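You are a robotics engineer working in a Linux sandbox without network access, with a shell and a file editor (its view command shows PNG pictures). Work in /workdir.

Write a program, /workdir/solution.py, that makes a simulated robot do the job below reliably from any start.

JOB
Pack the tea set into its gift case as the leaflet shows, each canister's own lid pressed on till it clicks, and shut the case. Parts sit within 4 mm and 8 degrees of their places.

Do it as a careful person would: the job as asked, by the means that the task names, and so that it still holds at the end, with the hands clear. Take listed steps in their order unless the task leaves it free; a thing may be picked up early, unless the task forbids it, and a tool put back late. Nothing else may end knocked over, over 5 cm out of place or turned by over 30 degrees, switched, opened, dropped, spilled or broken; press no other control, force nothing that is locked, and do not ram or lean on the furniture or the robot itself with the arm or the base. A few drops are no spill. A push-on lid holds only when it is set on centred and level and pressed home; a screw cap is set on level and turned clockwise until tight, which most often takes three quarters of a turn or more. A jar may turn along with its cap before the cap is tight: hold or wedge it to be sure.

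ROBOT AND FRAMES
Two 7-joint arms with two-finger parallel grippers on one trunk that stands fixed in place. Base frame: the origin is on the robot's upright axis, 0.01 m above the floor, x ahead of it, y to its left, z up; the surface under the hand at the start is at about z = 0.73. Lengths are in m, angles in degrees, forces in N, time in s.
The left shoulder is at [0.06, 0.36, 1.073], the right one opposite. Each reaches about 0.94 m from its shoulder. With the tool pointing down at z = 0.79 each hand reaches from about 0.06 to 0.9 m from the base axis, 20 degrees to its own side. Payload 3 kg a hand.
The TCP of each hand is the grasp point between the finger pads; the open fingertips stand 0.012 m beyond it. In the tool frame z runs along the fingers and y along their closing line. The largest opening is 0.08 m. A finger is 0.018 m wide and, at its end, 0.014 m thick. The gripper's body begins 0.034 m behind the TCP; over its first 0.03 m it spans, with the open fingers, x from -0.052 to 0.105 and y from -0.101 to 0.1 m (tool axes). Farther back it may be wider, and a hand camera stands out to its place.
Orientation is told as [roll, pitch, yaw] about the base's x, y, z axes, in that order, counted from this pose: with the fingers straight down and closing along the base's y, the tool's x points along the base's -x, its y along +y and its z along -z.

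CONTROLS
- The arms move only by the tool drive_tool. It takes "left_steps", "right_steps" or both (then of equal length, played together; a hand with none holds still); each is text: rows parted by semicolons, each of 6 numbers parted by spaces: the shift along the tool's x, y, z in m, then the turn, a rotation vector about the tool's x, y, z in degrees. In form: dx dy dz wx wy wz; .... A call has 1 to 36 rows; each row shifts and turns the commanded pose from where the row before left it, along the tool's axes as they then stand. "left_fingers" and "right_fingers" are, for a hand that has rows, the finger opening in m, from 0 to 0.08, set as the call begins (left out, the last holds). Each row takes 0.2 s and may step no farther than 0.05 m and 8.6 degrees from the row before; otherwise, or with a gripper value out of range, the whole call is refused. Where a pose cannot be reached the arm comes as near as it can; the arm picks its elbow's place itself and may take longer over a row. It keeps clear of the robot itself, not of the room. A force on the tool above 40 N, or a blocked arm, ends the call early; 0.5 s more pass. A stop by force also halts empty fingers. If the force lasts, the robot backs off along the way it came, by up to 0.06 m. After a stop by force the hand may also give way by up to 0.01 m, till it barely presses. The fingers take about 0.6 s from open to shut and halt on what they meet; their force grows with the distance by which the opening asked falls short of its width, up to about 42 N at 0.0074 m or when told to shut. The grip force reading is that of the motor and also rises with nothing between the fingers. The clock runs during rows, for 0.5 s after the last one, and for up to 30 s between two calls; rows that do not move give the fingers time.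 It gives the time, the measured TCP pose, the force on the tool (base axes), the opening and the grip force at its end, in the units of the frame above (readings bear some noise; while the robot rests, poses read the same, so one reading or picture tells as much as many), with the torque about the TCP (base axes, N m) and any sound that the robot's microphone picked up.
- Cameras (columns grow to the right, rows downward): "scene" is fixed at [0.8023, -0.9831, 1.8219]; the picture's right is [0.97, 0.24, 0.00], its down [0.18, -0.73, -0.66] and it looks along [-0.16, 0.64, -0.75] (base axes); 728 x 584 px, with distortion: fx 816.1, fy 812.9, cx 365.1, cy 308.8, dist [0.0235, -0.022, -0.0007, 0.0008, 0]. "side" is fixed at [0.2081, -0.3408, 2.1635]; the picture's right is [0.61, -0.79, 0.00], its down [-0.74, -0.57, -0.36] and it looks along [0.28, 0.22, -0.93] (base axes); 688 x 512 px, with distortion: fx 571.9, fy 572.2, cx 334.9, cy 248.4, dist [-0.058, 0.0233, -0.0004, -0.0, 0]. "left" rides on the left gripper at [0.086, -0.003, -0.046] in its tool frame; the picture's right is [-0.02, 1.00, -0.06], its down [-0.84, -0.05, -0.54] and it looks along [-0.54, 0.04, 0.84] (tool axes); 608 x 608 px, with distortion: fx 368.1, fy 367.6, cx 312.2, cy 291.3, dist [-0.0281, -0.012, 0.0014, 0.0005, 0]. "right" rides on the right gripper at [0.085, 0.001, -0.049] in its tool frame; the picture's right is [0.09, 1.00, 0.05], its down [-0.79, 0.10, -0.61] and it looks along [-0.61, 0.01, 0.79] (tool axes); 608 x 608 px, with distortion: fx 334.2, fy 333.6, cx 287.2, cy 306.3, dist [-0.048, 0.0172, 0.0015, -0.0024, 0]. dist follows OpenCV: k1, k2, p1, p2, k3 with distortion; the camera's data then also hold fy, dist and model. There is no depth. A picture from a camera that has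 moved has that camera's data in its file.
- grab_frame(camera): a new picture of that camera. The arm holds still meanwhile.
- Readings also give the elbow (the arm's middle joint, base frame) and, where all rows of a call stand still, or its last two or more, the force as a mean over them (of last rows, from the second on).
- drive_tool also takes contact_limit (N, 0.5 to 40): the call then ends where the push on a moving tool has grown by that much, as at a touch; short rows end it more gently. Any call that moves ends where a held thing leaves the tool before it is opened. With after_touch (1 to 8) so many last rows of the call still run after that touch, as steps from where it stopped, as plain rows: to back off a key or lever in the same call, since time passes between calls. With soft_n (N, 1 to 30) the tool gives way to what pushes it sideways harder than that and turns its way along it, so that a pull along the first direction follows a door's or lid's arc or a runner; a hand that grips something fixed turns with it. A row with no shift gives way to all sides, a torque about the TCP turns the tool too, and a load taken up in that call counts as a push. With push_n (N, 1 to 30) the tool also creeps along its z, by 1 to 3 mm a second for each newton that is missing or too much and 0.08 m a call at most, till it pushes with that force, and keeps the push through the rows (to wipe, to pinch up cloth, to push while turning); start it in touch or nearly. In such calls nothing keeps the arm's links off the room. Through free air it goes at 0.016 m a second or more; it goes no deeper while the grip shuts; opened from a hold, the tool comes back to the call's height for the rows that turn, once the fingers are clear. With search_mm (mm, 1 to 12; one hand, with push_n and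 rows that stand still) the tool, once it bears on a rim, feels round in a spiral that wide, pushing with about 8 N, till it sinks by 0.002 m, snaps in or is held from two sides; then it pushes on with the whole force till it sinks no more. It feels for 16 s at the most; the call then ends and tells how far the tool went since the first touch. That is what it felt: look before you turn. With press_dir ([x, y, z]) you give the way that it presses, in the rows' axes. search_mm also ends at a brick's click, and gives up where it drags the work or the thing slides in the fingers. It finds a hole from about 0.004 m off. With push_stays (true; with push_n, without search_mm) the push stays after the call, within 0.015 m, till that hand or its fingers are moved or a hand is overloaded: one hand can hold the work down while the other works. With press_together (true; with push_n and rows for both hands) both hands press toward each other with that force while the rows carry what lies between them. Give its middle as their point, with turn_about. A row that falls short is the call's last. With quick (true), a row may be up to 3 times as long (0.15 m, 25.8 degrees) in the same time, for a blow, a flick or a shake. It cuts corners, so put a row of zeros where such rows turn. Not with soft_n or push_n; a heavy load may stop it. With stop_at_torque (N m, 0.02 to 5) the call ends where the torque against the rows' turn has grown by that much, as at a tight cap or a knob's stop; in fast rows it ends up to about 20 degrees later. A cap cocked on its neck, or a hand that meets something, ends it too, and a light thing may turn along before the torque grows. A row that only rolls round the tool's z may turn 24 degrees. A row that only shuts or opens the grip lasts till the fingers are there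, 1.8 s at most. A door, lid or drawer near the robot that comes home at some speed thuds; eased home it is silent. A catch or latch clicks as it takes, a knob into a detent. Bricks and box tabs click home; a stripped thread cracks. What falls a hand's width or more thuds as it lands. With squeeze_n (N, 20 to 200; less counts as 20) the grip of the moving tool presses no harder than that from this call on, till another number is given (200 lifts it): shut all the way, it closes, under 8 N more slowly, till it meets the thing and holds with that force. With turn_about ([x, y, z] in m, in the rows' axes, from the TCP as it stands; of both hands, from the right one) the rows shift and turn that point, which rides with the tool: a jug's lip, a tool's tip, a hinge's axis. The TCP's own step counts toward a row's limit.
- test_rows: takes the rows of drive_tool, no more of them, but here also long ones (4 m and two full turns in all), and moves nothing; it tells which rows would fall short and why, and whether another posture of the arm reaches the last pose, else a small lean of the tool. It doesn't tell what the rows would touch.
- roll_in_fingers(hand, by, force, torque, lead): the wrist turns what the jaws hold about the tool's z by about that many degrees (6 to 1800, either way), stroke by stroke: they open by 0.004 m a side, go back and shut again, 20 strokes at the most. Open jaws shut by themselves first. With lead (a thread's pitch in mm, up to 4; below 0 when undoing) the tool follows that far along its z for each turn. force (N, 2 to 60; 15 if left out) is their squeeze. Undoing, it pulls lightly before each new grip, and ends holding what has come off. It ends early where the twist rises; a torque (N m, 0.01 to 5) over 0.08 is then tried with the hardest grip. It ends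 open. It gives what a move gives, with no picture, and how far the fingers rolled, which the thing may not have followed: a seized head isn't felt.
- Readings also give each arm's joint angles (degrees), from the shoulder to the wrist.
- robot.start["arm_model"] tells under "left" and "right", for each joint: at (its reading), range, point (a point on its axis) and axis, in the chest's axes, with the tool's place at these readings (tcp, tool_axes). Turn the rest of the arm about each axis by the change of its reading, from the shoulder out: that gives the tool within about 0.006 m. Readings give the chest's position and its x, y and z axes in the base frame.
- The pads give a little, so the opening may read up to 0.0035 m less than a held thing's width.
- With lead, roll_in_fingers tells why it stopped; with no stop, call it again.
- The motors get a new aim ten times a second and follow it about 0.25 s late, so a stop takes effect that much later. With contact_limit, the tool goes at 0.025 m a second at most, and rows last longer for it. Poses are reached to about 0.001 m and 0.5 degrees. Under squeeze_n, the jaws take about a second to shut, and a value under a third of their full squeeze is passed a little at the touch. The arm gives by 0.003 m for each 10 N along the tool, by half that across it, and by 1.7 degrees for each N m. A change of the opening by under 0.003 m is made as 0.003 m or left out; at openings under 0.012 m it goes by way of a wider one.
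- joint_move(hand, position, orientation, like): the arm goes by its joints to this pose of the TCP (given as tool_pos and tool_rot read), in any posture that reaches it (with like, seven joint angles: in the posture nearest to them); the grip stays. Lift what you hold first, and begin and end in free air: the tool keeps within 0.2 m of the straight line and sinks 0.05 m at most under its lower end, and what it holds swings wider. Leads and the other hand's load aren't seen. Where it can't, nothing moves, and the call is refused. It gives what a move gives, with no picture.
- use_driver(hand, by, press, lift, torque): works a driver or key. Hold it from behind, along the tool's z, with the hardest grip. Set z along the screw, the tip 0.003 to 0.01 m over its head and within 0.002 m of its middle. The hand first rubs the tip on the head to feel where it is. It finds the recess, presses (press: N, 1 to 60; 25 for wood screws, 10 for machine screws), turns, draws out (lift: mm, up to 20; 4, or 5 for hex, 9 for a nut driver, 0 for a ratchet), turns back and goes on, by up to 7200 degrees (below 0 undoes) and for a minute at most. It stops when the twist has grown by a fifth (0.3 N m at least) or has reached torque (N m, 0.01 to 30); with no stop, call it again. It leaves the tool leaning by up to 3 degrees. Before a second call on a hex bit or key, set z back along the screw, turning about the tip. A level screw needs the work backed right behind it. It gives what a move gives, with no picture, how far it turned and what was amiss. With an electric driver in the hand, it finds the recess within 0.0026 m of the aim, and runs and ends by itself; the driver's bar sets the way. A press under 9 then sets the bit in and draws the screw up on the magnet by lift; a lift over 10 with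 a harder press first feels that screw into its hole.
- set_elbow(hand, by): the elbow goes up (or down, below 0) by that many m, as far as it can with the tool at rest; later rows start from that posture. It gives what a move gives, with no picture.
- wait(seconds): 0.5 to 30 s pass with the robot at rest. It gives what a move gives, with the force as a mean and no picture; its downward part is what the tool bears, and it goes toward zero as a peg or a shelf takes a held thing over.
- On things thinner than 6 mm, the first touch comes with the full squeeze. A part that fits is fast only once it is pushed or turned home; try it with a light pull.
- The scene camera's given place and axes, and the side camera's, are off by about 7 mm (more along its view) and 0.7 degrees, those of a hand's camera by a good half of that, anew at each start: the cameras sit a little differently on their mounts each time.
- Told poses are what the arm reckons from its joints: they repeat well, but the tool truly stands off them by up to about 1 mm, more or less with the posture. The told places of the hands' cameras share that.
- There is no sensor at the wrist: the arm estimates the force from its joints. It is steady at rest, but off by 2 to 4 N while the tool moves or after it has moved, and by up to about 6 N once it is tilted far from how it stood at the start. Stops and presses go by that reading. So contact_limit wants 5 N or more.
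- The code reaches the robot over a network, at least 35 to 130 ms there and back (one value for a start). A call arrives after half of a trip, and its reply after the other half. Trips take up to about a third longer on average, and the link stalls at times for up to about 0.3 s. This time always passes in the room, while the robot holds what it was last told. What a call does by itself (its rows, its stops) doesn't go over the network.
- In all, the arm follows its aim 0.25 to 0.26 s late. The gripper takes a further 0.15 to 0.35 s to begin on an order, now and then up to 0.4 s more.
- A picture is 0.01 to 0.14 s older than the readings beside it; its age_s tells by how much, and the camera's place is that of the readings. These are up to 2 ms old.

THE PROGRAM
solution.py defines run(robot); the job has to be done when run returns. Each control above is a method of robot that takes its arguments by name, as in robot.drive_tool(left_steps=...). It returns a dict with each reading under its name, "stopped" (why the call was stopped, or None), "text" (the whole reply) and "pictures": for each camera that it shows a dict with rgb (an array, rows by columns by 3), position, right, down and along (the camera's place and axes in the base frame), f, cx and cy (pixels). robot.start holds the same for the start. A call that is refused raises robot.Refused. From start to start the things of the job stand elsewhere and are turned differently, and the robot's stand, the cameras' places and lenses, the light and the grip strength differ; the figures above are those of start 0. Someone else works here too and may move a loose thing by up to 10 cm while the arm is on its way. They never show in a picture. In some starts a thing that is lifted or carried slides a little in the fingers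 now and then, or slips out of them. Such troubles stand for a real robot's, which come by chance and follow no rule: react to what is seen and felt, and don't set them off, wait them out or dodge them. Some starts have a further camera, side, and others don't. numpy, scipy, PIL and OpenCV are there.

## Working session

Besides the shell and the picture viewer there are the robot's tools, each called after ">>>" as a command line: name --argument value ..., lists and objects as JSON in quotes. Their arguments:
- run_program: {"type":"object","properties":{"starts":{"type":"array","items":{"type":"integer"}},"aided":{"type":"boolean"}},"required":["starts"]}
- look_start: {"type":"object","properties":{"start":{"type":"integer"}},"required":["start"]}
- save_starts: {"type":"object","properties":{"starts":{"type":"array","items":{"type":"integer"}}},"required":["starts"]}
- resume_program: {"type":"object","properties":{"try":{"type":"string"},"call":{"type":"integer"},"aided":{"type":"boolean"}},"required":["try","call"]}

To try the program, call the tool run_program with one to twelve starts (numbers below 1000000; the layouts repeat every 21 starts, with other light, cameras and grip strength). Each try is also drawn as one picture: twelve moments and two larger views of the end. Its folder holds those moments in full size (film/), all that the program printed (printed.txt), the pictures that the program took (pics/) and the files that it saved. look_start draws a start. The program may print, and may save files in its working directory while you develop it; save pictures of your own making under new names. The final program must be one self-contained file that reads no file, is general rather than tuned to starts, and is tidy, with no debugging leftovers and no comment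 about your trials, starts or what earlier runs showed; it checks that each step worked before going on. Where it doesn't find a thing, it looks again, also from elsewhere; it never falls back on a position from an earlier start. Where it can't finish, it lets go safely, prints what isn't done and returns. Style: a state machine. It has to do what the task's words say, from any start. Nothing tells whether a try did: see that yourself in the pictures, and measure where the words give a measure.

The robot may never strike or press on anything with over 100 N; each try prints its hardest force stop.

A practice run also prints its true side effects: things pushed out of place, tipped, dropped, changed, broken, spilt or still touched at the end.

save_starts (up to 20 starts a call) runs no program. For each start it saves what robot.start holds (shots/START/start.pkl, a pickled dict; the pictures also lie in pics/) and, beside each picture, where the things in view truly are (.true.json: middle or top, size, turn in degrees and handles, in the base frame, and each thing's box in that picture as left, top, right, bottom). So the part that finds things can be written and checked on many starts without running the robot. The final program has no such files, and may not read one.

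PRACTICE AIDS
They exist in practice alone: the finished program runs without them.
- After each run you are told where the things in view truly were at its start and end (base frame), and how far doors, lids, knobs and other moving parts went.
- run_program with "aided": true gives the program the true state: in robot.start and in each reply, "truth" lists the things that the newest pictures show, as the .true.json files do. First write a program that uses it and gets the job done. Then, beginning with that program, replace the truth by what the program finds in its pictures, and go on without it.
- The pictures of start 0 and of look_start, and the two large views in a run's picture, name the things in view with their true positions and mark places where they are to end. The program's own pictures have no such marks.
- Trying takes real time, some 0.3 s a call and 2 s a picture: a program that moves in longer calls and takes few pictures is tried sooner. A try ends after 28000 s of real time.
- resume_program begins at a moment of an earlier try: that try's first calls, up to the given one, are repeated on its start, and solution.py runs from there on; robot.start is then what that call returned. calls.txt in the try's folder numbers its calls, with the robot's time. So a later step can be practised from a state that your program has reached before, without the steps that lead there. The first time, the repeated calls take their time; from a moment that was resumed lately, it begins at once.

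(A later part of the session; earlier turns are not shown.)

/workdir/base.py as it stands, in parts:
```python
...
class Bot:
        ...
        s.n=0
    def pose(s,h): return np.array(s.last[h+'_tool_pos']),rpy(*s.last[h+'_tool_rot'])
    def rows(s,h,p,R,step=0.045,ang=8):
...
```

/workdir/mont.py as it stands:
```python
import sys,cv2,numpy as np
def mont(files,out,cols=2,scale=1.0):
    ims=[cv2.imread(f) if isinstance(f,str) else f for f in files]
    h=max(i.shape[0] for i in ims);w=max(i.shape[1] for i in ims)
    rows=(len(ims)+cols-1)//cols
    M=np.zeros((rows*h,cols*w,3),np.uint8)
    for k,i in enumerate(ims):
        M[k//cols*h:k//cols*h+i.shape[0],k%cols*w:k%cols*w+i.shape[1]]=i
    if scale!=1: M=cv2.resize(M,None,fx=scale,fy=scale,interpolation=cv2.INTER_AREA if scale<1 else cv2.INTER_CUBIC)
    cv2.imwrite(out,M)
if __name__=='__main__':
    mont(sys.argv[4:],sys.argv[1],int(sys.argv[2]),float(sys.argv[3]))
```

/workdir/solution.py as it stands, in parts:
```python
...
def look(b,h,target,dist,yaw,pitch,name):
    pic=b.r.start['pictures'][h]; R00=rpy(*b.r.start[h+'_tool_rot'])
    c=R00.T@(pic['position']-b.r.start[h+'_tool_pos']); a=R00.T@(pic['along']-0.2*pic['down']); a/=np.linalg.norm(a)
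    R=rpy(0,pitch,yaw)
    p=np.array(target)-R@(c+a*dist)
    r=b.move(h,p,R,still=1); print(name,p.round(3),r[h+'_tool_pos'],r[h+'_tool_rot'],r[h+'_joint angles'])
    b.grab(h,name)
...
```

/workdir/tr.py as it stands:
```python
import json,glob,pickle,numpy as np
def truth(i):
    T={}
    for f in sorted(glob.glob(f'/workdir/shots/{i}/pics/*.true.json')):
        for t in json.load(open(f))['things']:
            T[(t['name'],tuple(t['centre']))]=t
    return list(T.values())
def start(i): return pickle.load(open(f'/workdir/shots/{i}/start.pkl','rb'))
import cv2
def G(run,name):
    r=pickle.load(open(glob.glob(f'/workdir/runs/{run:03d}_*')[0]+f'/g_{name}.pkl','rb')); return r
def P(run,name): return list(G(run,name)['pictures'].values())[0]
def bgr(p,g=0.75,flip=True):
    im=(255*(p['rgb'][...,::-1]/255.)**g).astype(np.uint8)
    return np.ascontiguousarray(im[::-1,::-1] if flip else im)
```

View /workdir/view/a.png

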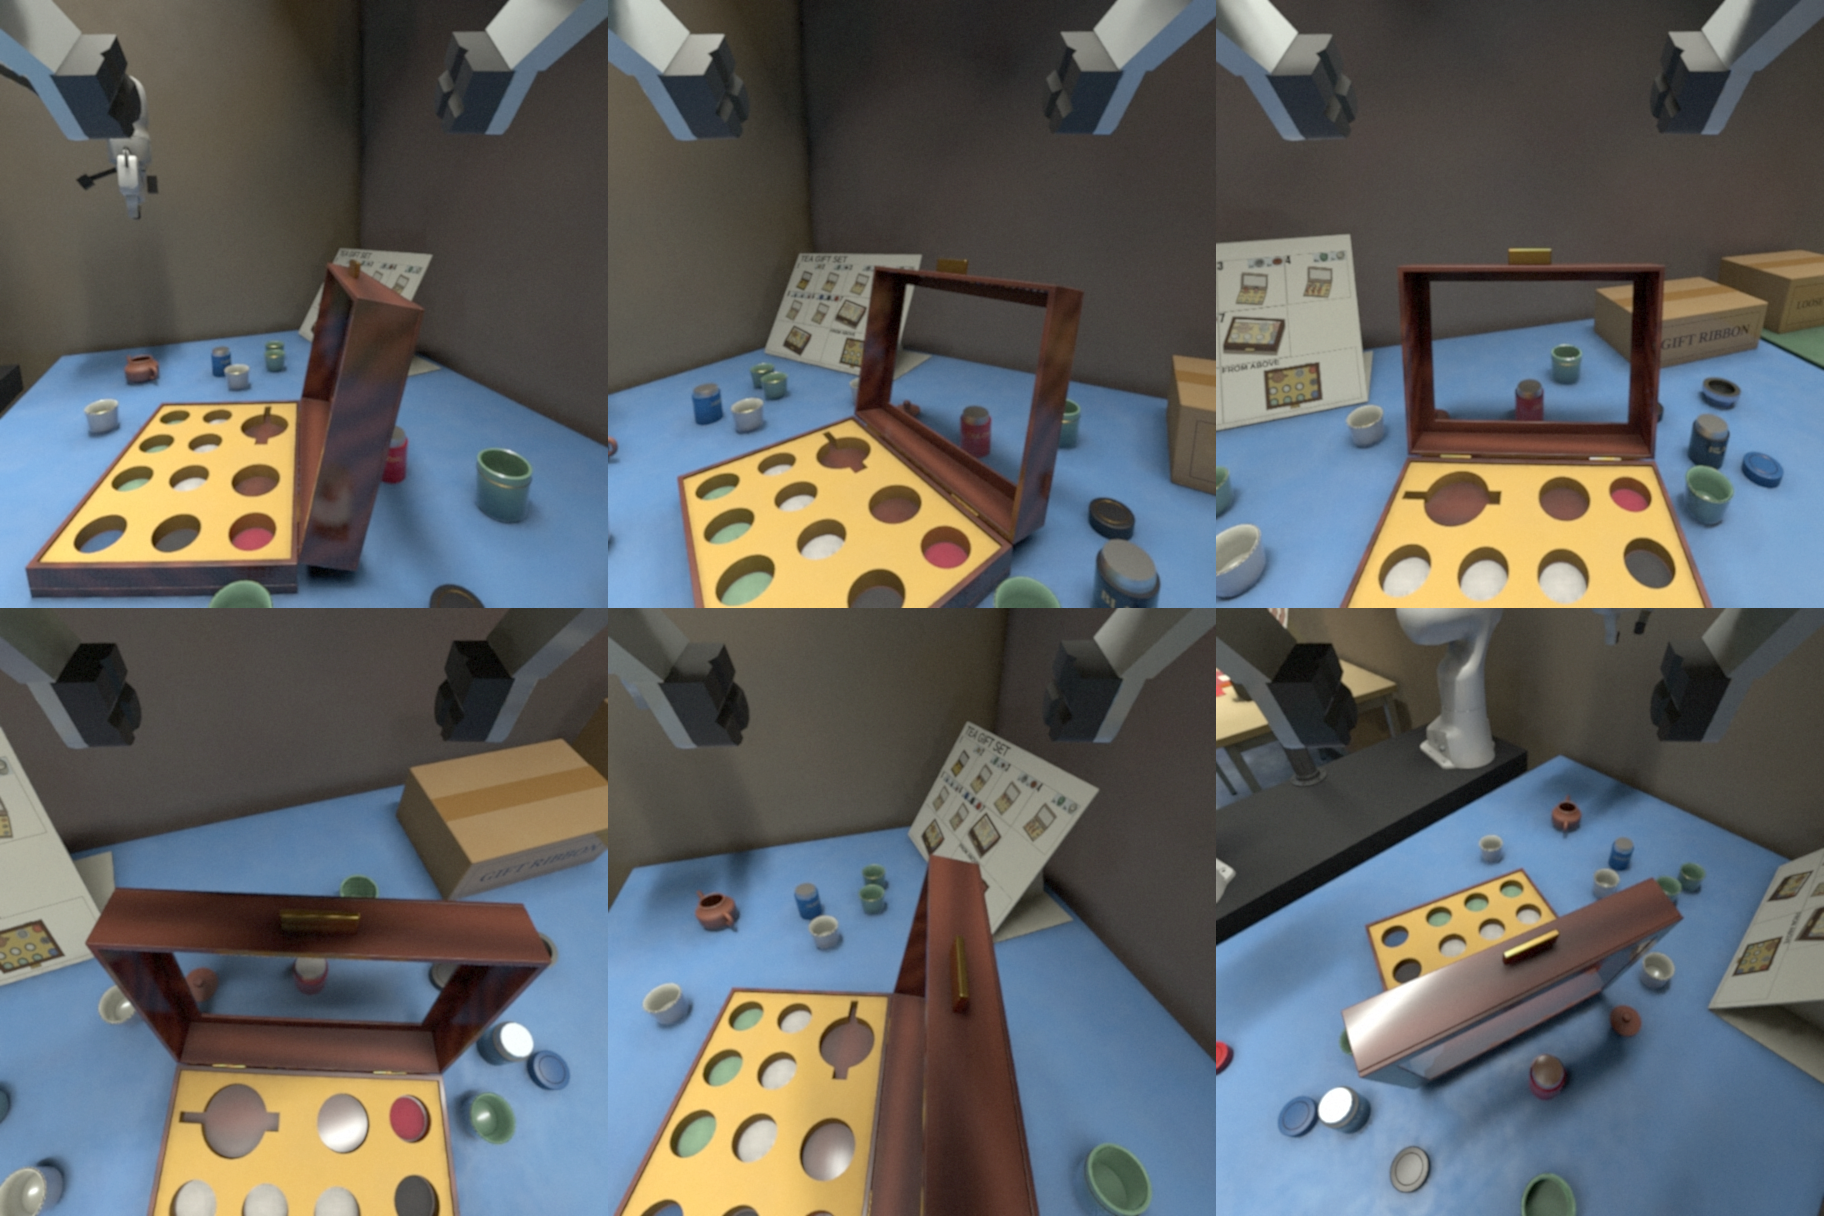

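View /workdir/view/b.png

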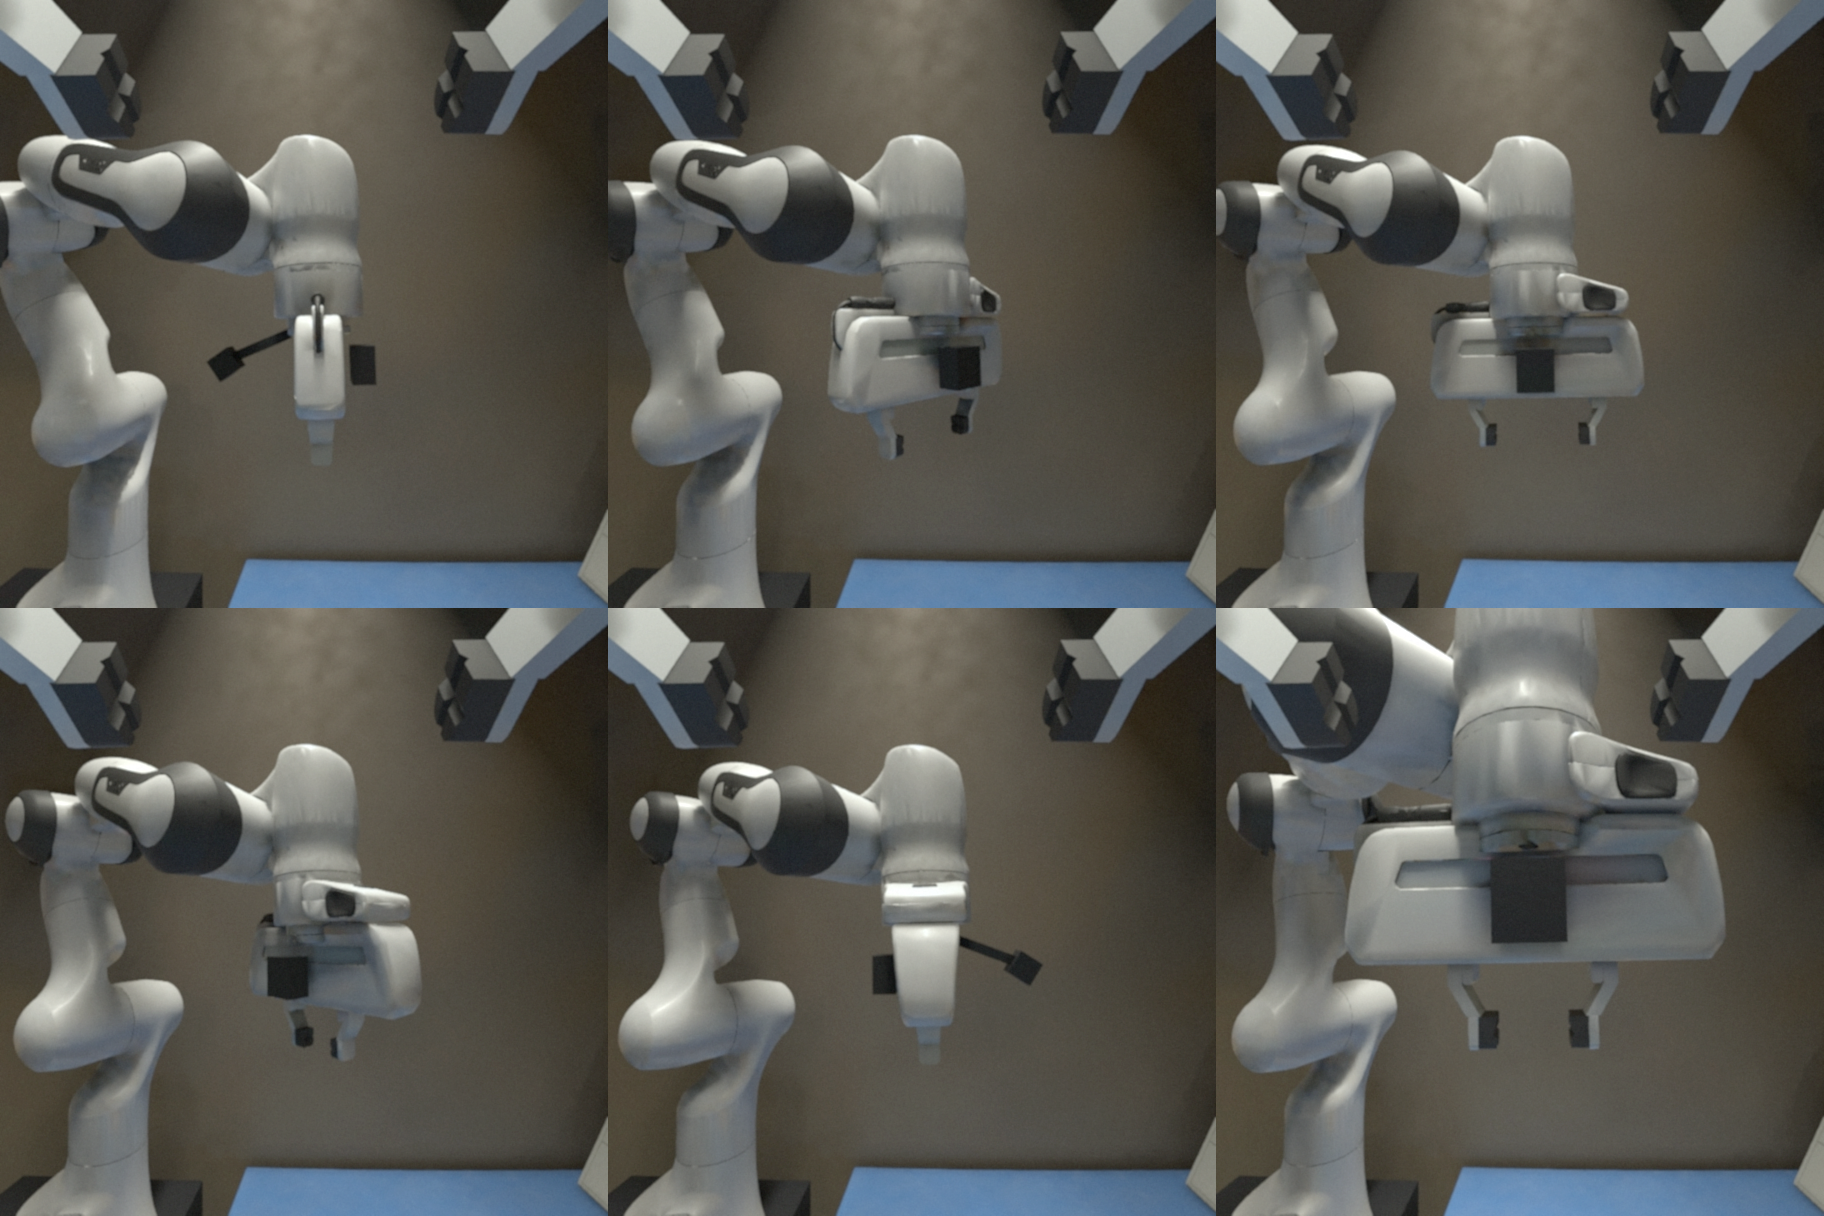

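```bash
cd /workdir; mkdir -p src; cat > geo0.py <<'E'
import numpy as np, cv2
from scipy.spatial.transform import Rotation as Rot
from scipy.optimize import least_squares
from scipy import ndimage as ndi
from tr import *
from mont import mont
R0=np.diag([-1.,1.,-1.])
def rpy(r,p,y): return Rot.from_euler('xyz',[r,p,y],degrees=True).as_matrix()@R0
def Rz(a): return Rot.from_euler('z',a,degrees=True).as_matrix()
class V:
    def __init__(s,reply,name=None):
        name=name or list(reply['pictures'])[0]; p=reply['pictures'][name]; s.name=name; s.reply=reply
        s.rgb=p['rgb']; s.C0=np.array(p['position']); M=np.array([p['right'],p['down'],p['along']]).T
        u,_,vt=np.linalg.svd(M); s.M0=u@vt
        s.f=np.array([p['f'],p.get('fy',p['f'])]); s.c=np.array([p['cx'],p['cy']]); s.d=np.array(p.get('dist',np.zeros(5)))
        s.C,s.M=s.C0,s.M0
        if name in('left','right'): s.tp=np.array(reply[name+'_tool_pos']); s.tR=rpy(*reply[name+'_tool_rot'])
    def cal(s,x):
        s.C=s.C0+s.M0@x[:3]; s.M=s.M0@Rot.from_rotvec(x[3:6]).as_matrix(); return s
    def proj(s,X):
        q=(np.asarray(X)-s.C)@s.M; z=np.maximum(q[...,2],1e-4); x=np.clip(q[...,0]/z,-1.5,1.5); y=np.clip(q[...,1]/z,-1.5,1.5)
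        k1,k2,p1,p2,k3=s.d; r=x*x+y*y; g=1+r*(k1+r*(k2+r*k3))
        return np.stack([x*g+2*p1*x*y+p2*(r+2*x*x),y*g+p1*(r+2*y*y)+2*p2*x*y],-1)*s.f+s.c
    def ray(s,uv):
        K=np.array([[s.f[0],0,s.c[0]],[0,s.f[1],s.c[1]],[0,0,1]])
        q=cv2.undistortPoints(np.array(uv,float).reshape(-1,1,2),K,s.d).reshape(-1,2)
        d=np.c_[q,np.ones(len(q))]@s.M.T; return d/np.linalg.norm(d,axis=1)[:,None]
    def warp(s,X,im=None):
        u=s.proj(X).astype(np.float32); return cv2.remap(s.rgb if im is None else im,u[...,0],u[...,1],cv2.INTER_CUBIC)
def plane(v,o,ex,ey,xr,yr,res=0.25,grid=10,g=0.7):
    "ortho picture of a plane, mm ranges, with grid"
    xs=np.arange(xr[0],xr[1],res); ys=np.arange(yr[1],yr[0],-res)
    X=np.array(o)+xs[None,:,None]*1e-3*np.array(ex)+ys[:,None,None]*1e-3*np.array(ey)
    im=(255*(v.warp(X)[...,::-1]/255.)**g).astype(np.uint8).copy(); ov=im.copy()
    for a in range(int(np.ceil(xr[0]/grid))*grid,xr[1],grid):
        u=int((a-xr[0])/res); cv2.line(ov,(u,0),(u,9999),(255,255,0) if a%(5*grid)==0 else (255,255,255),1)
    for a in range(int(np.ceil(yr[0]/grid))*grid,yr[1],grid):
        u=int((yr[1]-a)/res); cv2.line(ov,(0,u),(9999,u),(255,255,0) if a%(5*grid)==0 else (255,255,255),1)
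    im=cv2.addWeighted(im,.75,ov,.25,0)
    for a in range(int(np.ceil(xr[0]/grid/5))*grid*5,xr[1],grid*5): cv2.putText(im,str(a),(int((a-xr[0])/res)+2,12),0,.45,(0,255,255),1)
    for a in range(int(np.ceil(yr[0]/grid/5))*grid*5,yr[1],grid*5): cv2.putText(im,str(a),(2,int((yr[1]-a)/res)-2),0,.45,(0,255,255),1)
    return im
E
python3 - <<'E'
from geo0 import *
s=0.2947/0.3; R=Rz(-110); o=np.array([0.541,-0.067,0.762])
v=V(G(4,'caseR0'))
cv2.imwrite('view/a.png',plane(v,o,R[:,0]*s,R[:,1]*s,(-160,160),(-125,125),0.3))
E
```

```text
Traceback (most recent call last):
  File "<stdin>", line 3, in <module>
  File "/workdir/geo0.py", line 17, in __init__
    if name in('left','right'): s.tp=np.array(reply[name+'_tool_pos']); s.tR=rpy(*reply[name+'_tool_rot'])
                                              ~~~~~^^^^^^^^^^^^^^^^^^
KeyError: 'right_tool_pos'
```

View /workdir/view/a.png

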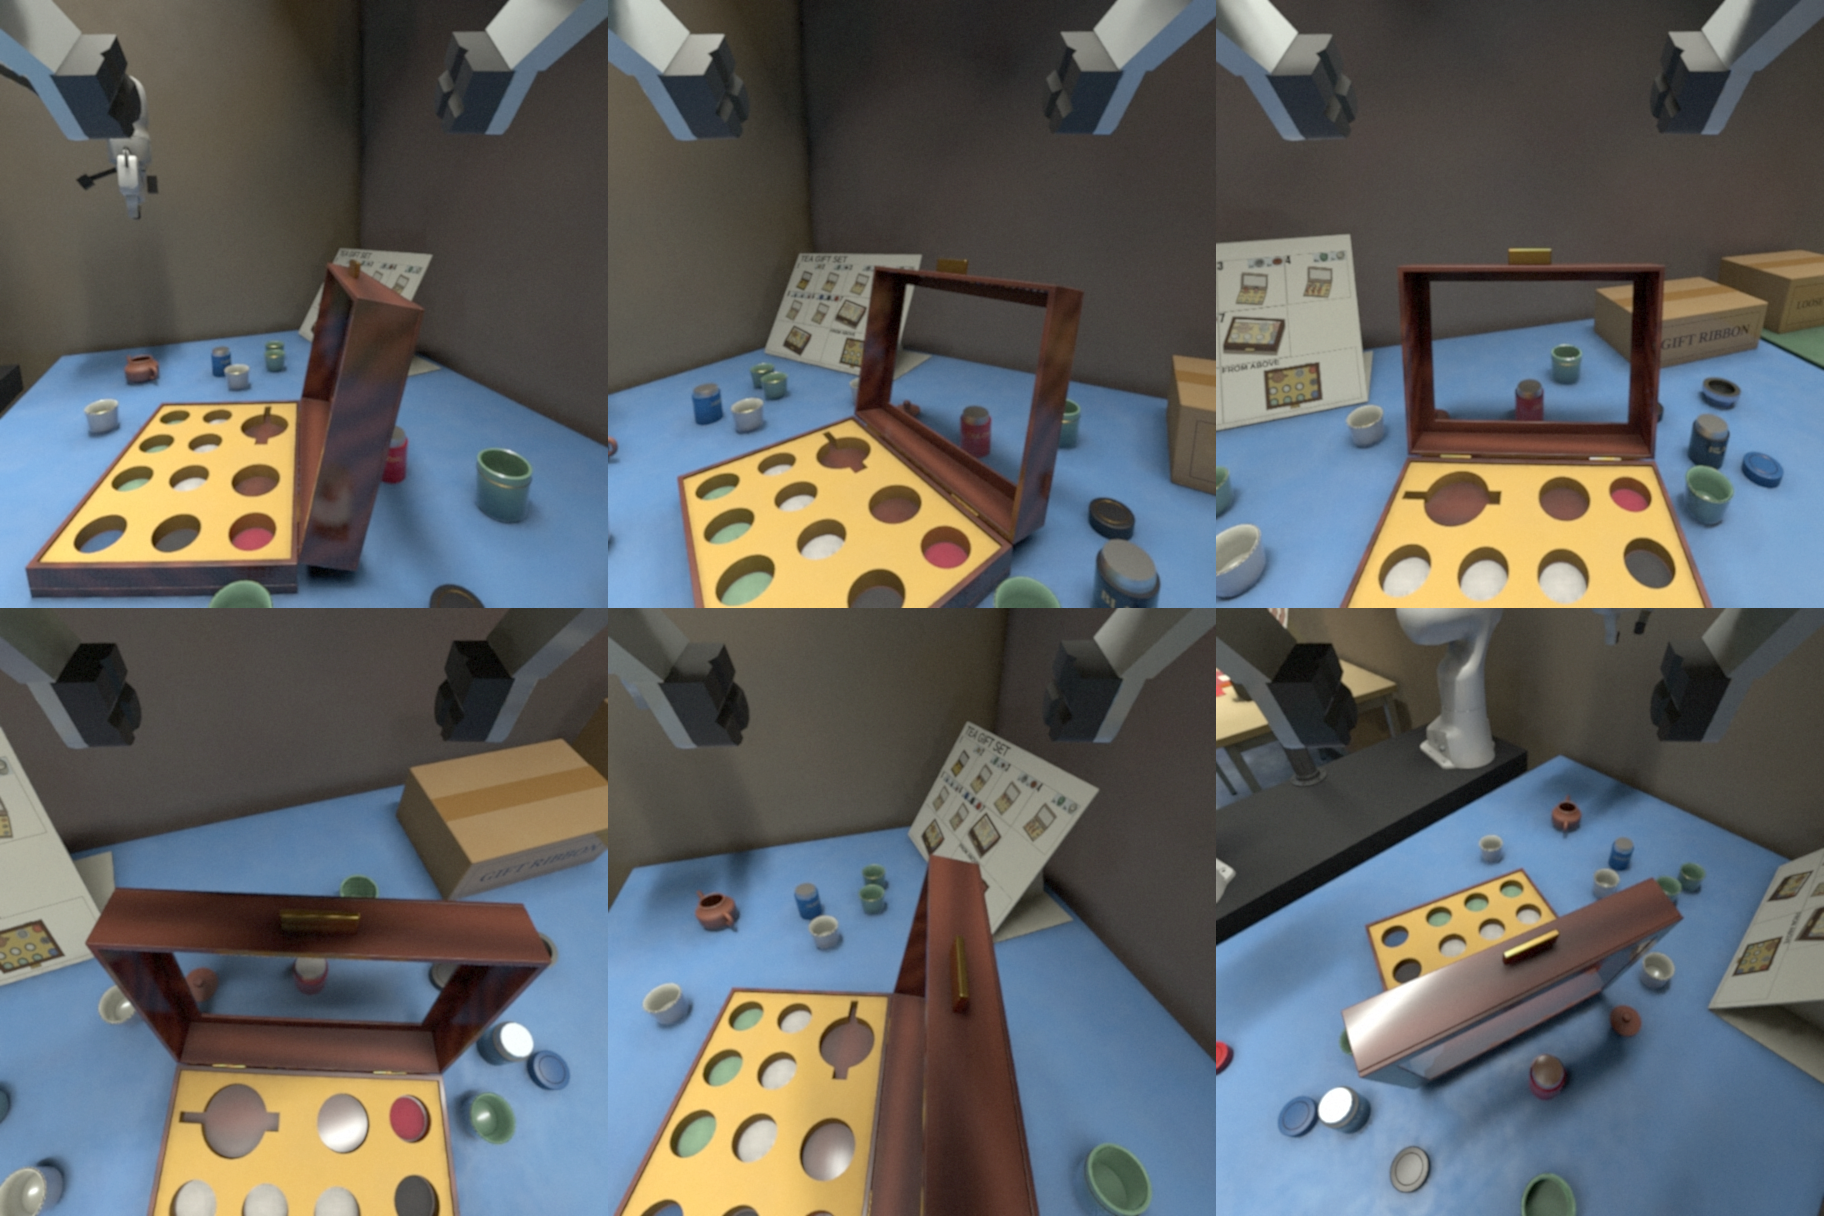

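```bash
cd /workdir; rm -f view/*.png; sed -i "/s.tp=np.array/d" geo0.py
python3 - <<'E'
from geo0 import *
r=G(4,'caseR0'); print(r.keys(), r['text'])
s=0.2947/0.3; R=Rz(-110); o=np.array([0.541,-0.067,0.762])
v=V(r)
cv2.imwrite('view/a.png',plane(v,o,R[:,0]*s,R[:,1]*s,(-160,160),(-125,125),0.3))
E
```

```text
dict_keys(['stopped', 'text', 'taken', 'truth', 'pictures']) taken
```

View /workdir/view/a.png

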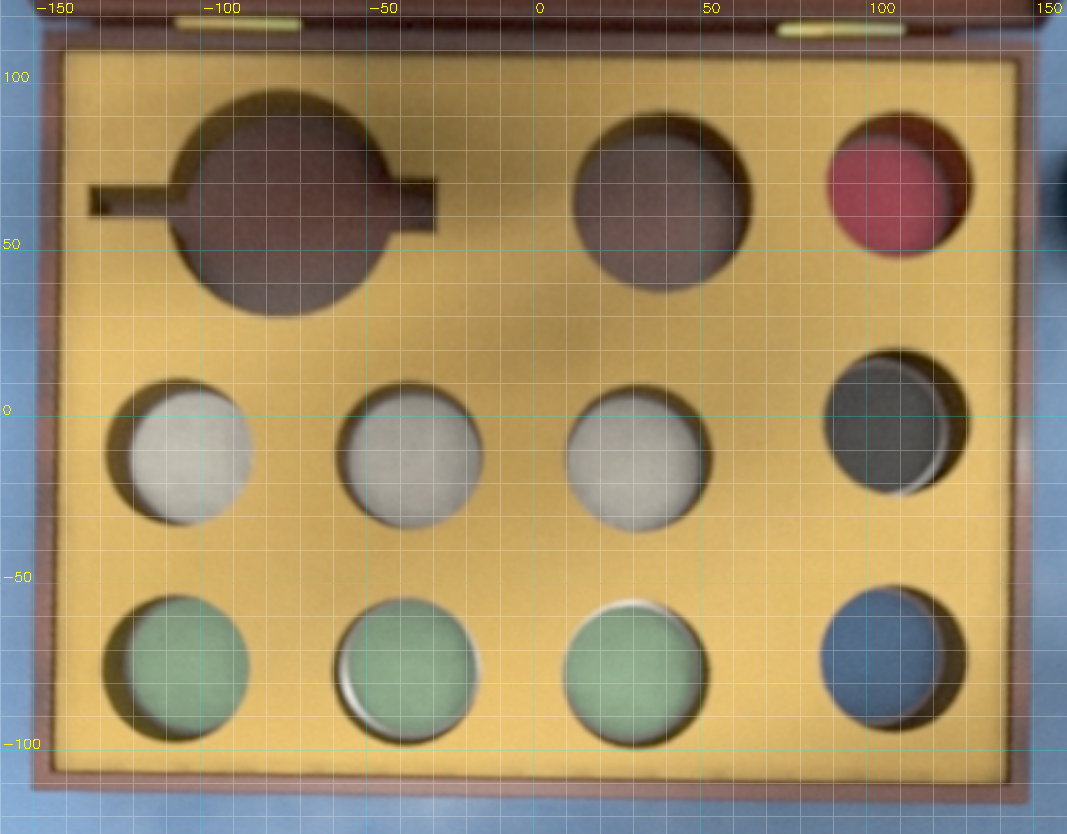

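```bash
cd /workdir; cat > ba0.py <<'E'
from geo0 import *
views=[V(G(4,f'caseR{i}')) for i in range(8)]+[V(G(4,f'caseL{i}')) for i in range(6)]+[V(G(4,f'lidR{i}')) for i in range(5)]
W=np.array([(-110,-77,22.5),(-40,-77,22.5),(30,-77,22.5),(-110,-12,22.5),(-40,-12,22.5),(30,-12,22.5),(110,-72,22.5),(110,0,22.5),(110,72,22.5),(38,65,27.5),(-78,65,35)],float)
S=0.2947/0.3
ang=np.radians(np.arange(0,360,10.)); ring=np.c_[np.cos(ang),np.sin(ang),0*ang]
def pts(x,dr=0):
    W_=W+x[16:49].reshape(-1,3); R=Rz(x[3])
    P=np.c_[W_[:,:2],0*W_[:,0]][:,None]+ring[None]*(W_[:,2,None,None]+dr)
    return (P.reshape(-1,3)*S*1e-3)@R.T+x[:3]*1e-3
def setcal(x,v,k):
    c=x[4:10] if v.name=='left' else x[10:16]
    v.cal((c+x[50+6*k:56+6*k])*1e-3)
def edges(im,u,n,w):
    t=np.arange(-w-1,w+1.01,0.25); q=u[:,None]+n[:,None]*t[None,:,None]
    p=ndi.map_coordinates(im,[q[...,1],q[...,0]],order=1,mode='nearest'); g=ndi.gaussian_filter1d(p,2.5,axis=1,order=1)*4
    g=g[:,4:-4]; t=t[4:-4]
    gw=g*np.exp(-.5*(t/w/1.2)**2); k=np.clip(gw.argmax(1),1,len(t)-2); i=np.arange(len(u))
    for _ in range(3): k=np.clip(k+(g[i,k+1]>g[i,k])-1*(g[i,k-1]>g[i,k]),1,len(t)-2)
    a,b,c=g[i,k-1],g[i,k],g[i,k+1]
    return t[k]+0.25*np.clip(0.5*(a-c)/(a-2*b+c-1e-9),-1,1),b
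x=np.zeros(50+6*len(views)); x[:4]=541,-67,756,-110
Y=[v.rgb[...,:2].mean(2)-v.rgb[...,2] for v in views]
for it,w in enumerate((8,5,3,2,2,2)):
    obs=[]
    for k,v in enumerate(views):
        setcal(x,v,k); u=v.proj(pts(x)); uu=u.reshape(11,-1,2); t=(np.roll(uu,-1,1)-np.roll(uu,1,1)).reshape(-1,2); n=np.c_[t[:,1],-t[:,0]]; n/=np.linalg.norm(n,axis=1)[:,None]
        n*=np.sign(((v.proj(pts(x,1))-u)*n).sum(1))[:,None]
        d,g=edges(Y[k],u,n,w); ok=(g>6)&(u>8).all(1)&(u<600).all(1)&(abs(d)<w-.3)
        obs.append((ok,(u+n*d[:,None])[ok],n[ok]))
    def res(x,split=False):
        P=pts(x); r=[]
        for k,(v,(ok,u,n)) in enumerate(zip(views,obs)):
            setcal(x,v,k); r.append(((v.proj(P[ok])-u)*n).sum(1)+x[49])
        if split: return r
        r=np.concatenate(r); r=np.sign(r)*np.sqrt(np.log1p((r/.3)**2))*.3/.8
        return np.r_[r,x[16:49]/10,x[50:]/np.tile([.3,.3,.3,.6,.6,.6],len(views)),x[4:16]/5]
    x=least_squares(res,x,method='lm',max_nfev=1000).x
    print(w,[round(np.median(abs(r)),2) for r in res(x,True)])
np.set_printoptions(precision=2,suppress=True)
print(x[:4],x[4:10],x[10:16],x[49]); print((W+x[16:49].reshape(-1,3)).T); print(x[50:].reshape(-1,6).T)
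pickle.dump(x,open('ba0.pkl','wb'))
E
time python3 ba0.py
```

```text
8 [np.float64(0.13), np.float64(0.14), np.float64(0.13), np.float64(0.14), np.float64(0.17), np.float64(0.18), np.float64(0.18), np.float64(0.16), np.float64(0.16), np.float64(0.2), np.float64(0.21), np.float64(0.16), np.float64(0.13), np.float64(0.12), np.float64(0.17), np.float64(0.14), np.float64(0.12), np.float64(0.14), np.float64(0.19)]
5 [np.float64(0.14), np.float64(0.12), np.float64(0.13), np.float64(0.13), np.float64(0.16), np.float64(0.18), np.float64(0.16), np.float64(0.15), np.float64(0.13), np.float64(0.17), np.float64(0.14), np.float64(0.15), np.float64(0.12), np.float64(0.12), np.float64(0.15), np.float64(0.13), np.float64(0.12), np.float64(0.15), np.float64(0.18)]
3 [np.float64(0.14), np.float64(0.13), np.float64(0.13), np.float64(0.13), np.float64(0.16), np.float64(0.18), np.float64(0.16), np.float64(0.15), np.float64(0.13), np.float64(0.16), np.float64(0.13), np.float64(0.15), np.float64(0.12), np.float64(0.12), np.float64(0.15), np.float64(0.13), np.float64(0.12), np.float64(0.15), np.float64(0.18)]
2 [np.float64(0.14), np.float64(0.13), np.float64(0.13), np.float64(0.13), np.float64(0.16), np.float64(0.18), np.float64(0.16), np.float64(0.15), np.float64(0.13), np.float64(0.16), np.float64(0.13), np.float64(0.15), np.float64(0.12), np.float64(0.12), np.float64(0.15), np.float64(0.13), np.float64(0.12), np.float64(0.15), np.float64(0.18)]
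2 [np.float64(0.14), np.float64(0.13), np.float64(0.13), np.float64(0.13), np.float64(0.16), np.float64(0.18), np.float64(0.16), np.float64(0.15), np.float64(0.13), np.float64(0.16), np.float64(0.13), np.float64(0.15), np.float64(0.12), np.float64(0.12), np.float64(0.15), np.float64(0.13), np.float64(0.12), np.float64(0.15), np.float64(0.18)]
2 [np.float64(0.14), np.float64(0.13), np.float64(0.13), np.float64(0.13), np.float64(0.16), np.float64(0.18), np.float64(0.16), np.float64(0.15), np.float64(0.13), np.float64(0.16), np.float64(0.13), np.float64(0.15), np.float64(0.12), np.float64(0.12), np.float64(0.15), np.float64(0.13), np.float64(0.12), np.float64(0.15), np.float64(0.18)]
[ 539.97  -67.93  757.17 -110.17] [-0.98  0.14  2.99 -0.18 -3.37 -8.2 ] [-1.17 -1.31  0.27 -0.88  3.87 -4.24] -0.4506506468965098
[[-109.36  -39.42   30.46 -108.84  -38.88   30.78  108.5   108.93  109.3
    37.26  -78.62]
 [ -77.11  -77.38  -77.77  -11.16  -11.58  -11.94  -72.32   -0.36   71.56
    65.93   64.65]
 [  22.81   22.78   22.76   22.89   22.87   22.89   22.63   22.62   22.71
    27.91   35.08]]
[[ 0.23 -0.07 -0.22 -0.28 -0.15  0.01  0.15  0.11 -0.13 -0.05 -0.11 -0.03
  -0.05  0.38  0.18  0.06 -0.02 -0.08  0.08]
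 [-0.19  0.1   0.38  0.24  0.04  0.36 -0.29 -0.35 -0.44 -0.17 -0.5   0.19
   0.66  0.25 -0.06  0.02  0.1  -0.23 -0.14]
 [ 0.3   0.43 -0.05 -0.22 -0.08  0.11 -0.14 -0.29  0.08 -0.02 -0.35  0.21
   0.09  0.   -0.03 -0.03  0.14 -0.25  0.11]
 [ 0.2  -0.17 -0.61 -0.34  0.02 -0.5   0.57  0.61  0.54  0.31  0.91 -0.21
  -1.09 -0.45 -0.15 -0.2  -0.24  0.58  0.24]
 [ 0.25  0.05 -0.28 -0.46 -0.25  0.4   0.41  0.1  -0.29  0.01 -0.13 -0.16
  -0.11  0.63  0.6  -0.01 -0.39 -0.1  -0.29]
 [ 0.26 -0.1  -0.13  0.02 -0.1  -0.81 -0.2   0.52  0.16 -0.68 -0.33  0.21
   0.24  0.29 -0.27  0.23  0.38 -0.09  0.22]]
real	0m13.651s
user	0m14.097s
sys	0m0.340s
```

```bash
cd /workdir; rm -f view/*.png
python3 - <<'E'
from geo0 import *
x=pickle.load(open('ba0.pkl','rb'))
s=0.9815; R=Rz(x[3]-0.33); o=x[:3]*1e-3
v=V(G(4,'lidR0')).cal((x[10:16]+x[50+14*6:56+14*6])*1e-3)
a=plane(v,o+R[:,0]*s*.15,R[:,1]*s,R[:,2]*s,(60,260),(-40,260),0.35,g=0.5)
v=V(G(4,'caseR0')).cal((x[10:16]+x[50:56])*1e-3)
b=plane(v,o,R[:,0]*s,R[:,1]*s,(-160,-20),(20,130),0.25)
b2=plane(v,o+[0,0,0.004],R[:,0]*s,R[:,1]*s,(20,160),(-125,-25),0.25)
v=V(G(4,'lidR4')).cal((x[10:16]+x[50+18*6:56+18*6])*1e-3)
c=plane(v,o+R[:,0]*s*.025,R[:,1]*s,R[:,2]*s,(150,250),(170,270),0.2,g=0.5)
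v=V(G(4,'lidR0')).cal((x[10:16]+x[50+14*6:56+14*6])*1e-3)
c2=plane(v,o+R[:,0]*s*.025,R[:,1]*s,R[:,2]*s,(150,250),(200,270),0.2,g=0.5)
mont([a,np.vstack([b,b2]),np.vstack([c,c2])],'view/a.png',3)
E
```

```text
(no output)
```

View /workdir/view/a.png

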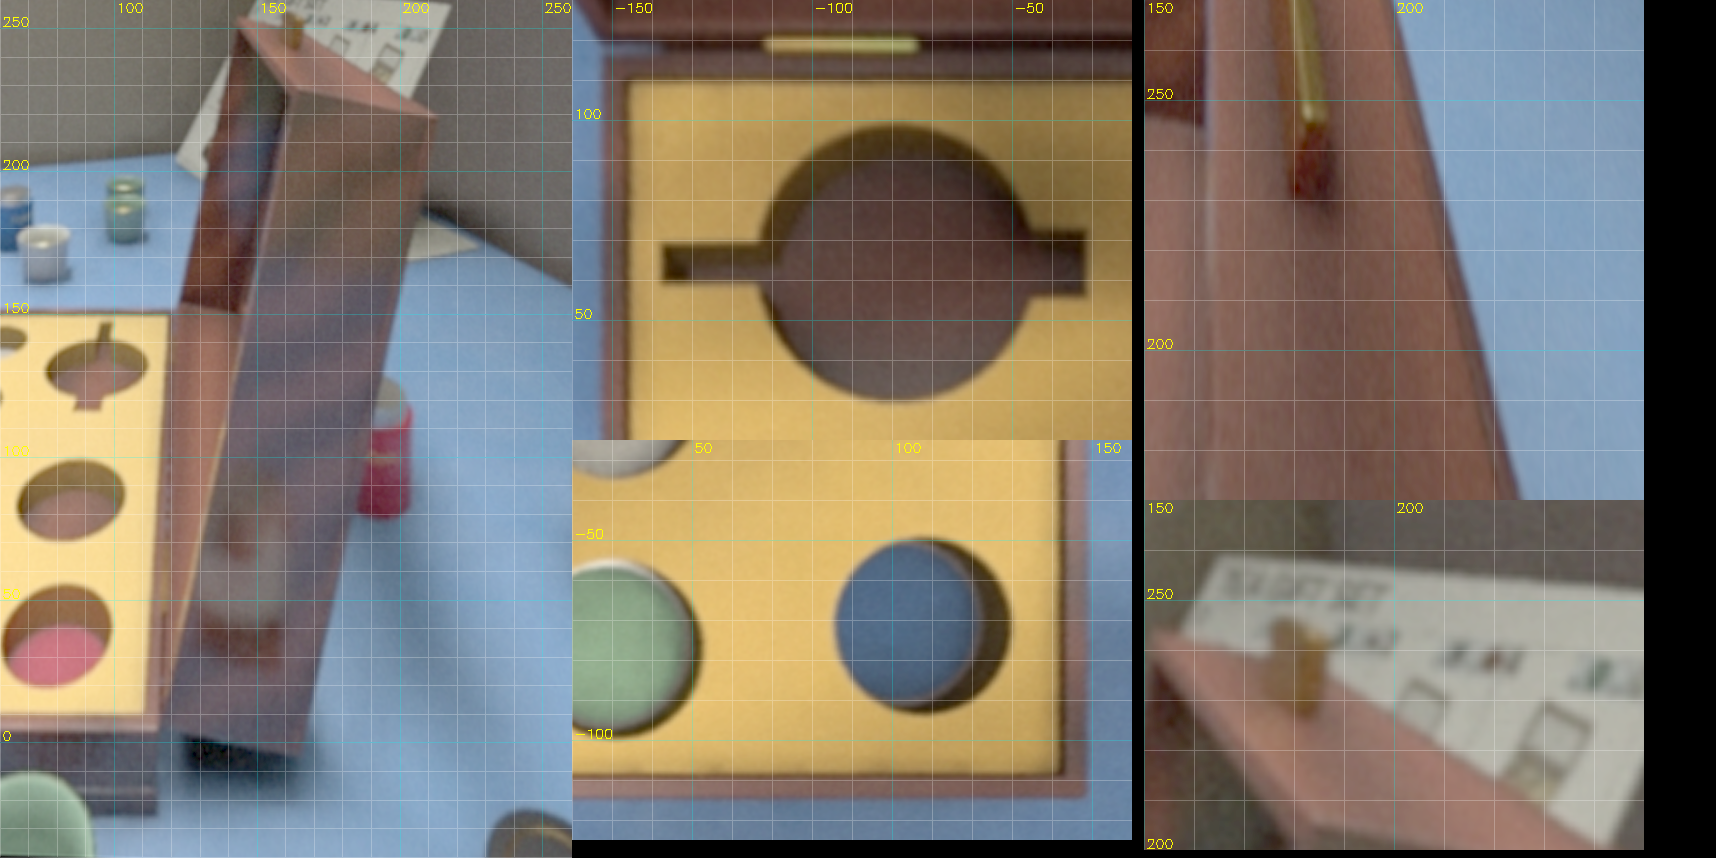

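```bash
cd /workdir; rm -f view/*.png; df -h . | tail -1
python3 - <<'E'
from geo0 import *
x=pickle.load(open('ba0.pkl','rb'))
o=np.array([0.40,0.15,1.1])
v=V(G(4,'hand0')).cal(x[10:16]*1e-3)
a=plane(v,o,[1,0,0],[0,0,1],(-200,80),(-30,330),0.4,g=0.7)
v=V(G(4,'hand90c')).cal(x[10:16]*1e-3)
b=plane(v,[0.4,0,1.15],[1,0,0],[0,0,1],(-120,120),(-20,180),0.222,g=0.7)
cv2.imwrite('view/a.png',np.hstack([a[:900],b[:900]]))
E
```

```text
/dev/vda        252G  1.7G   80G   3% /
```

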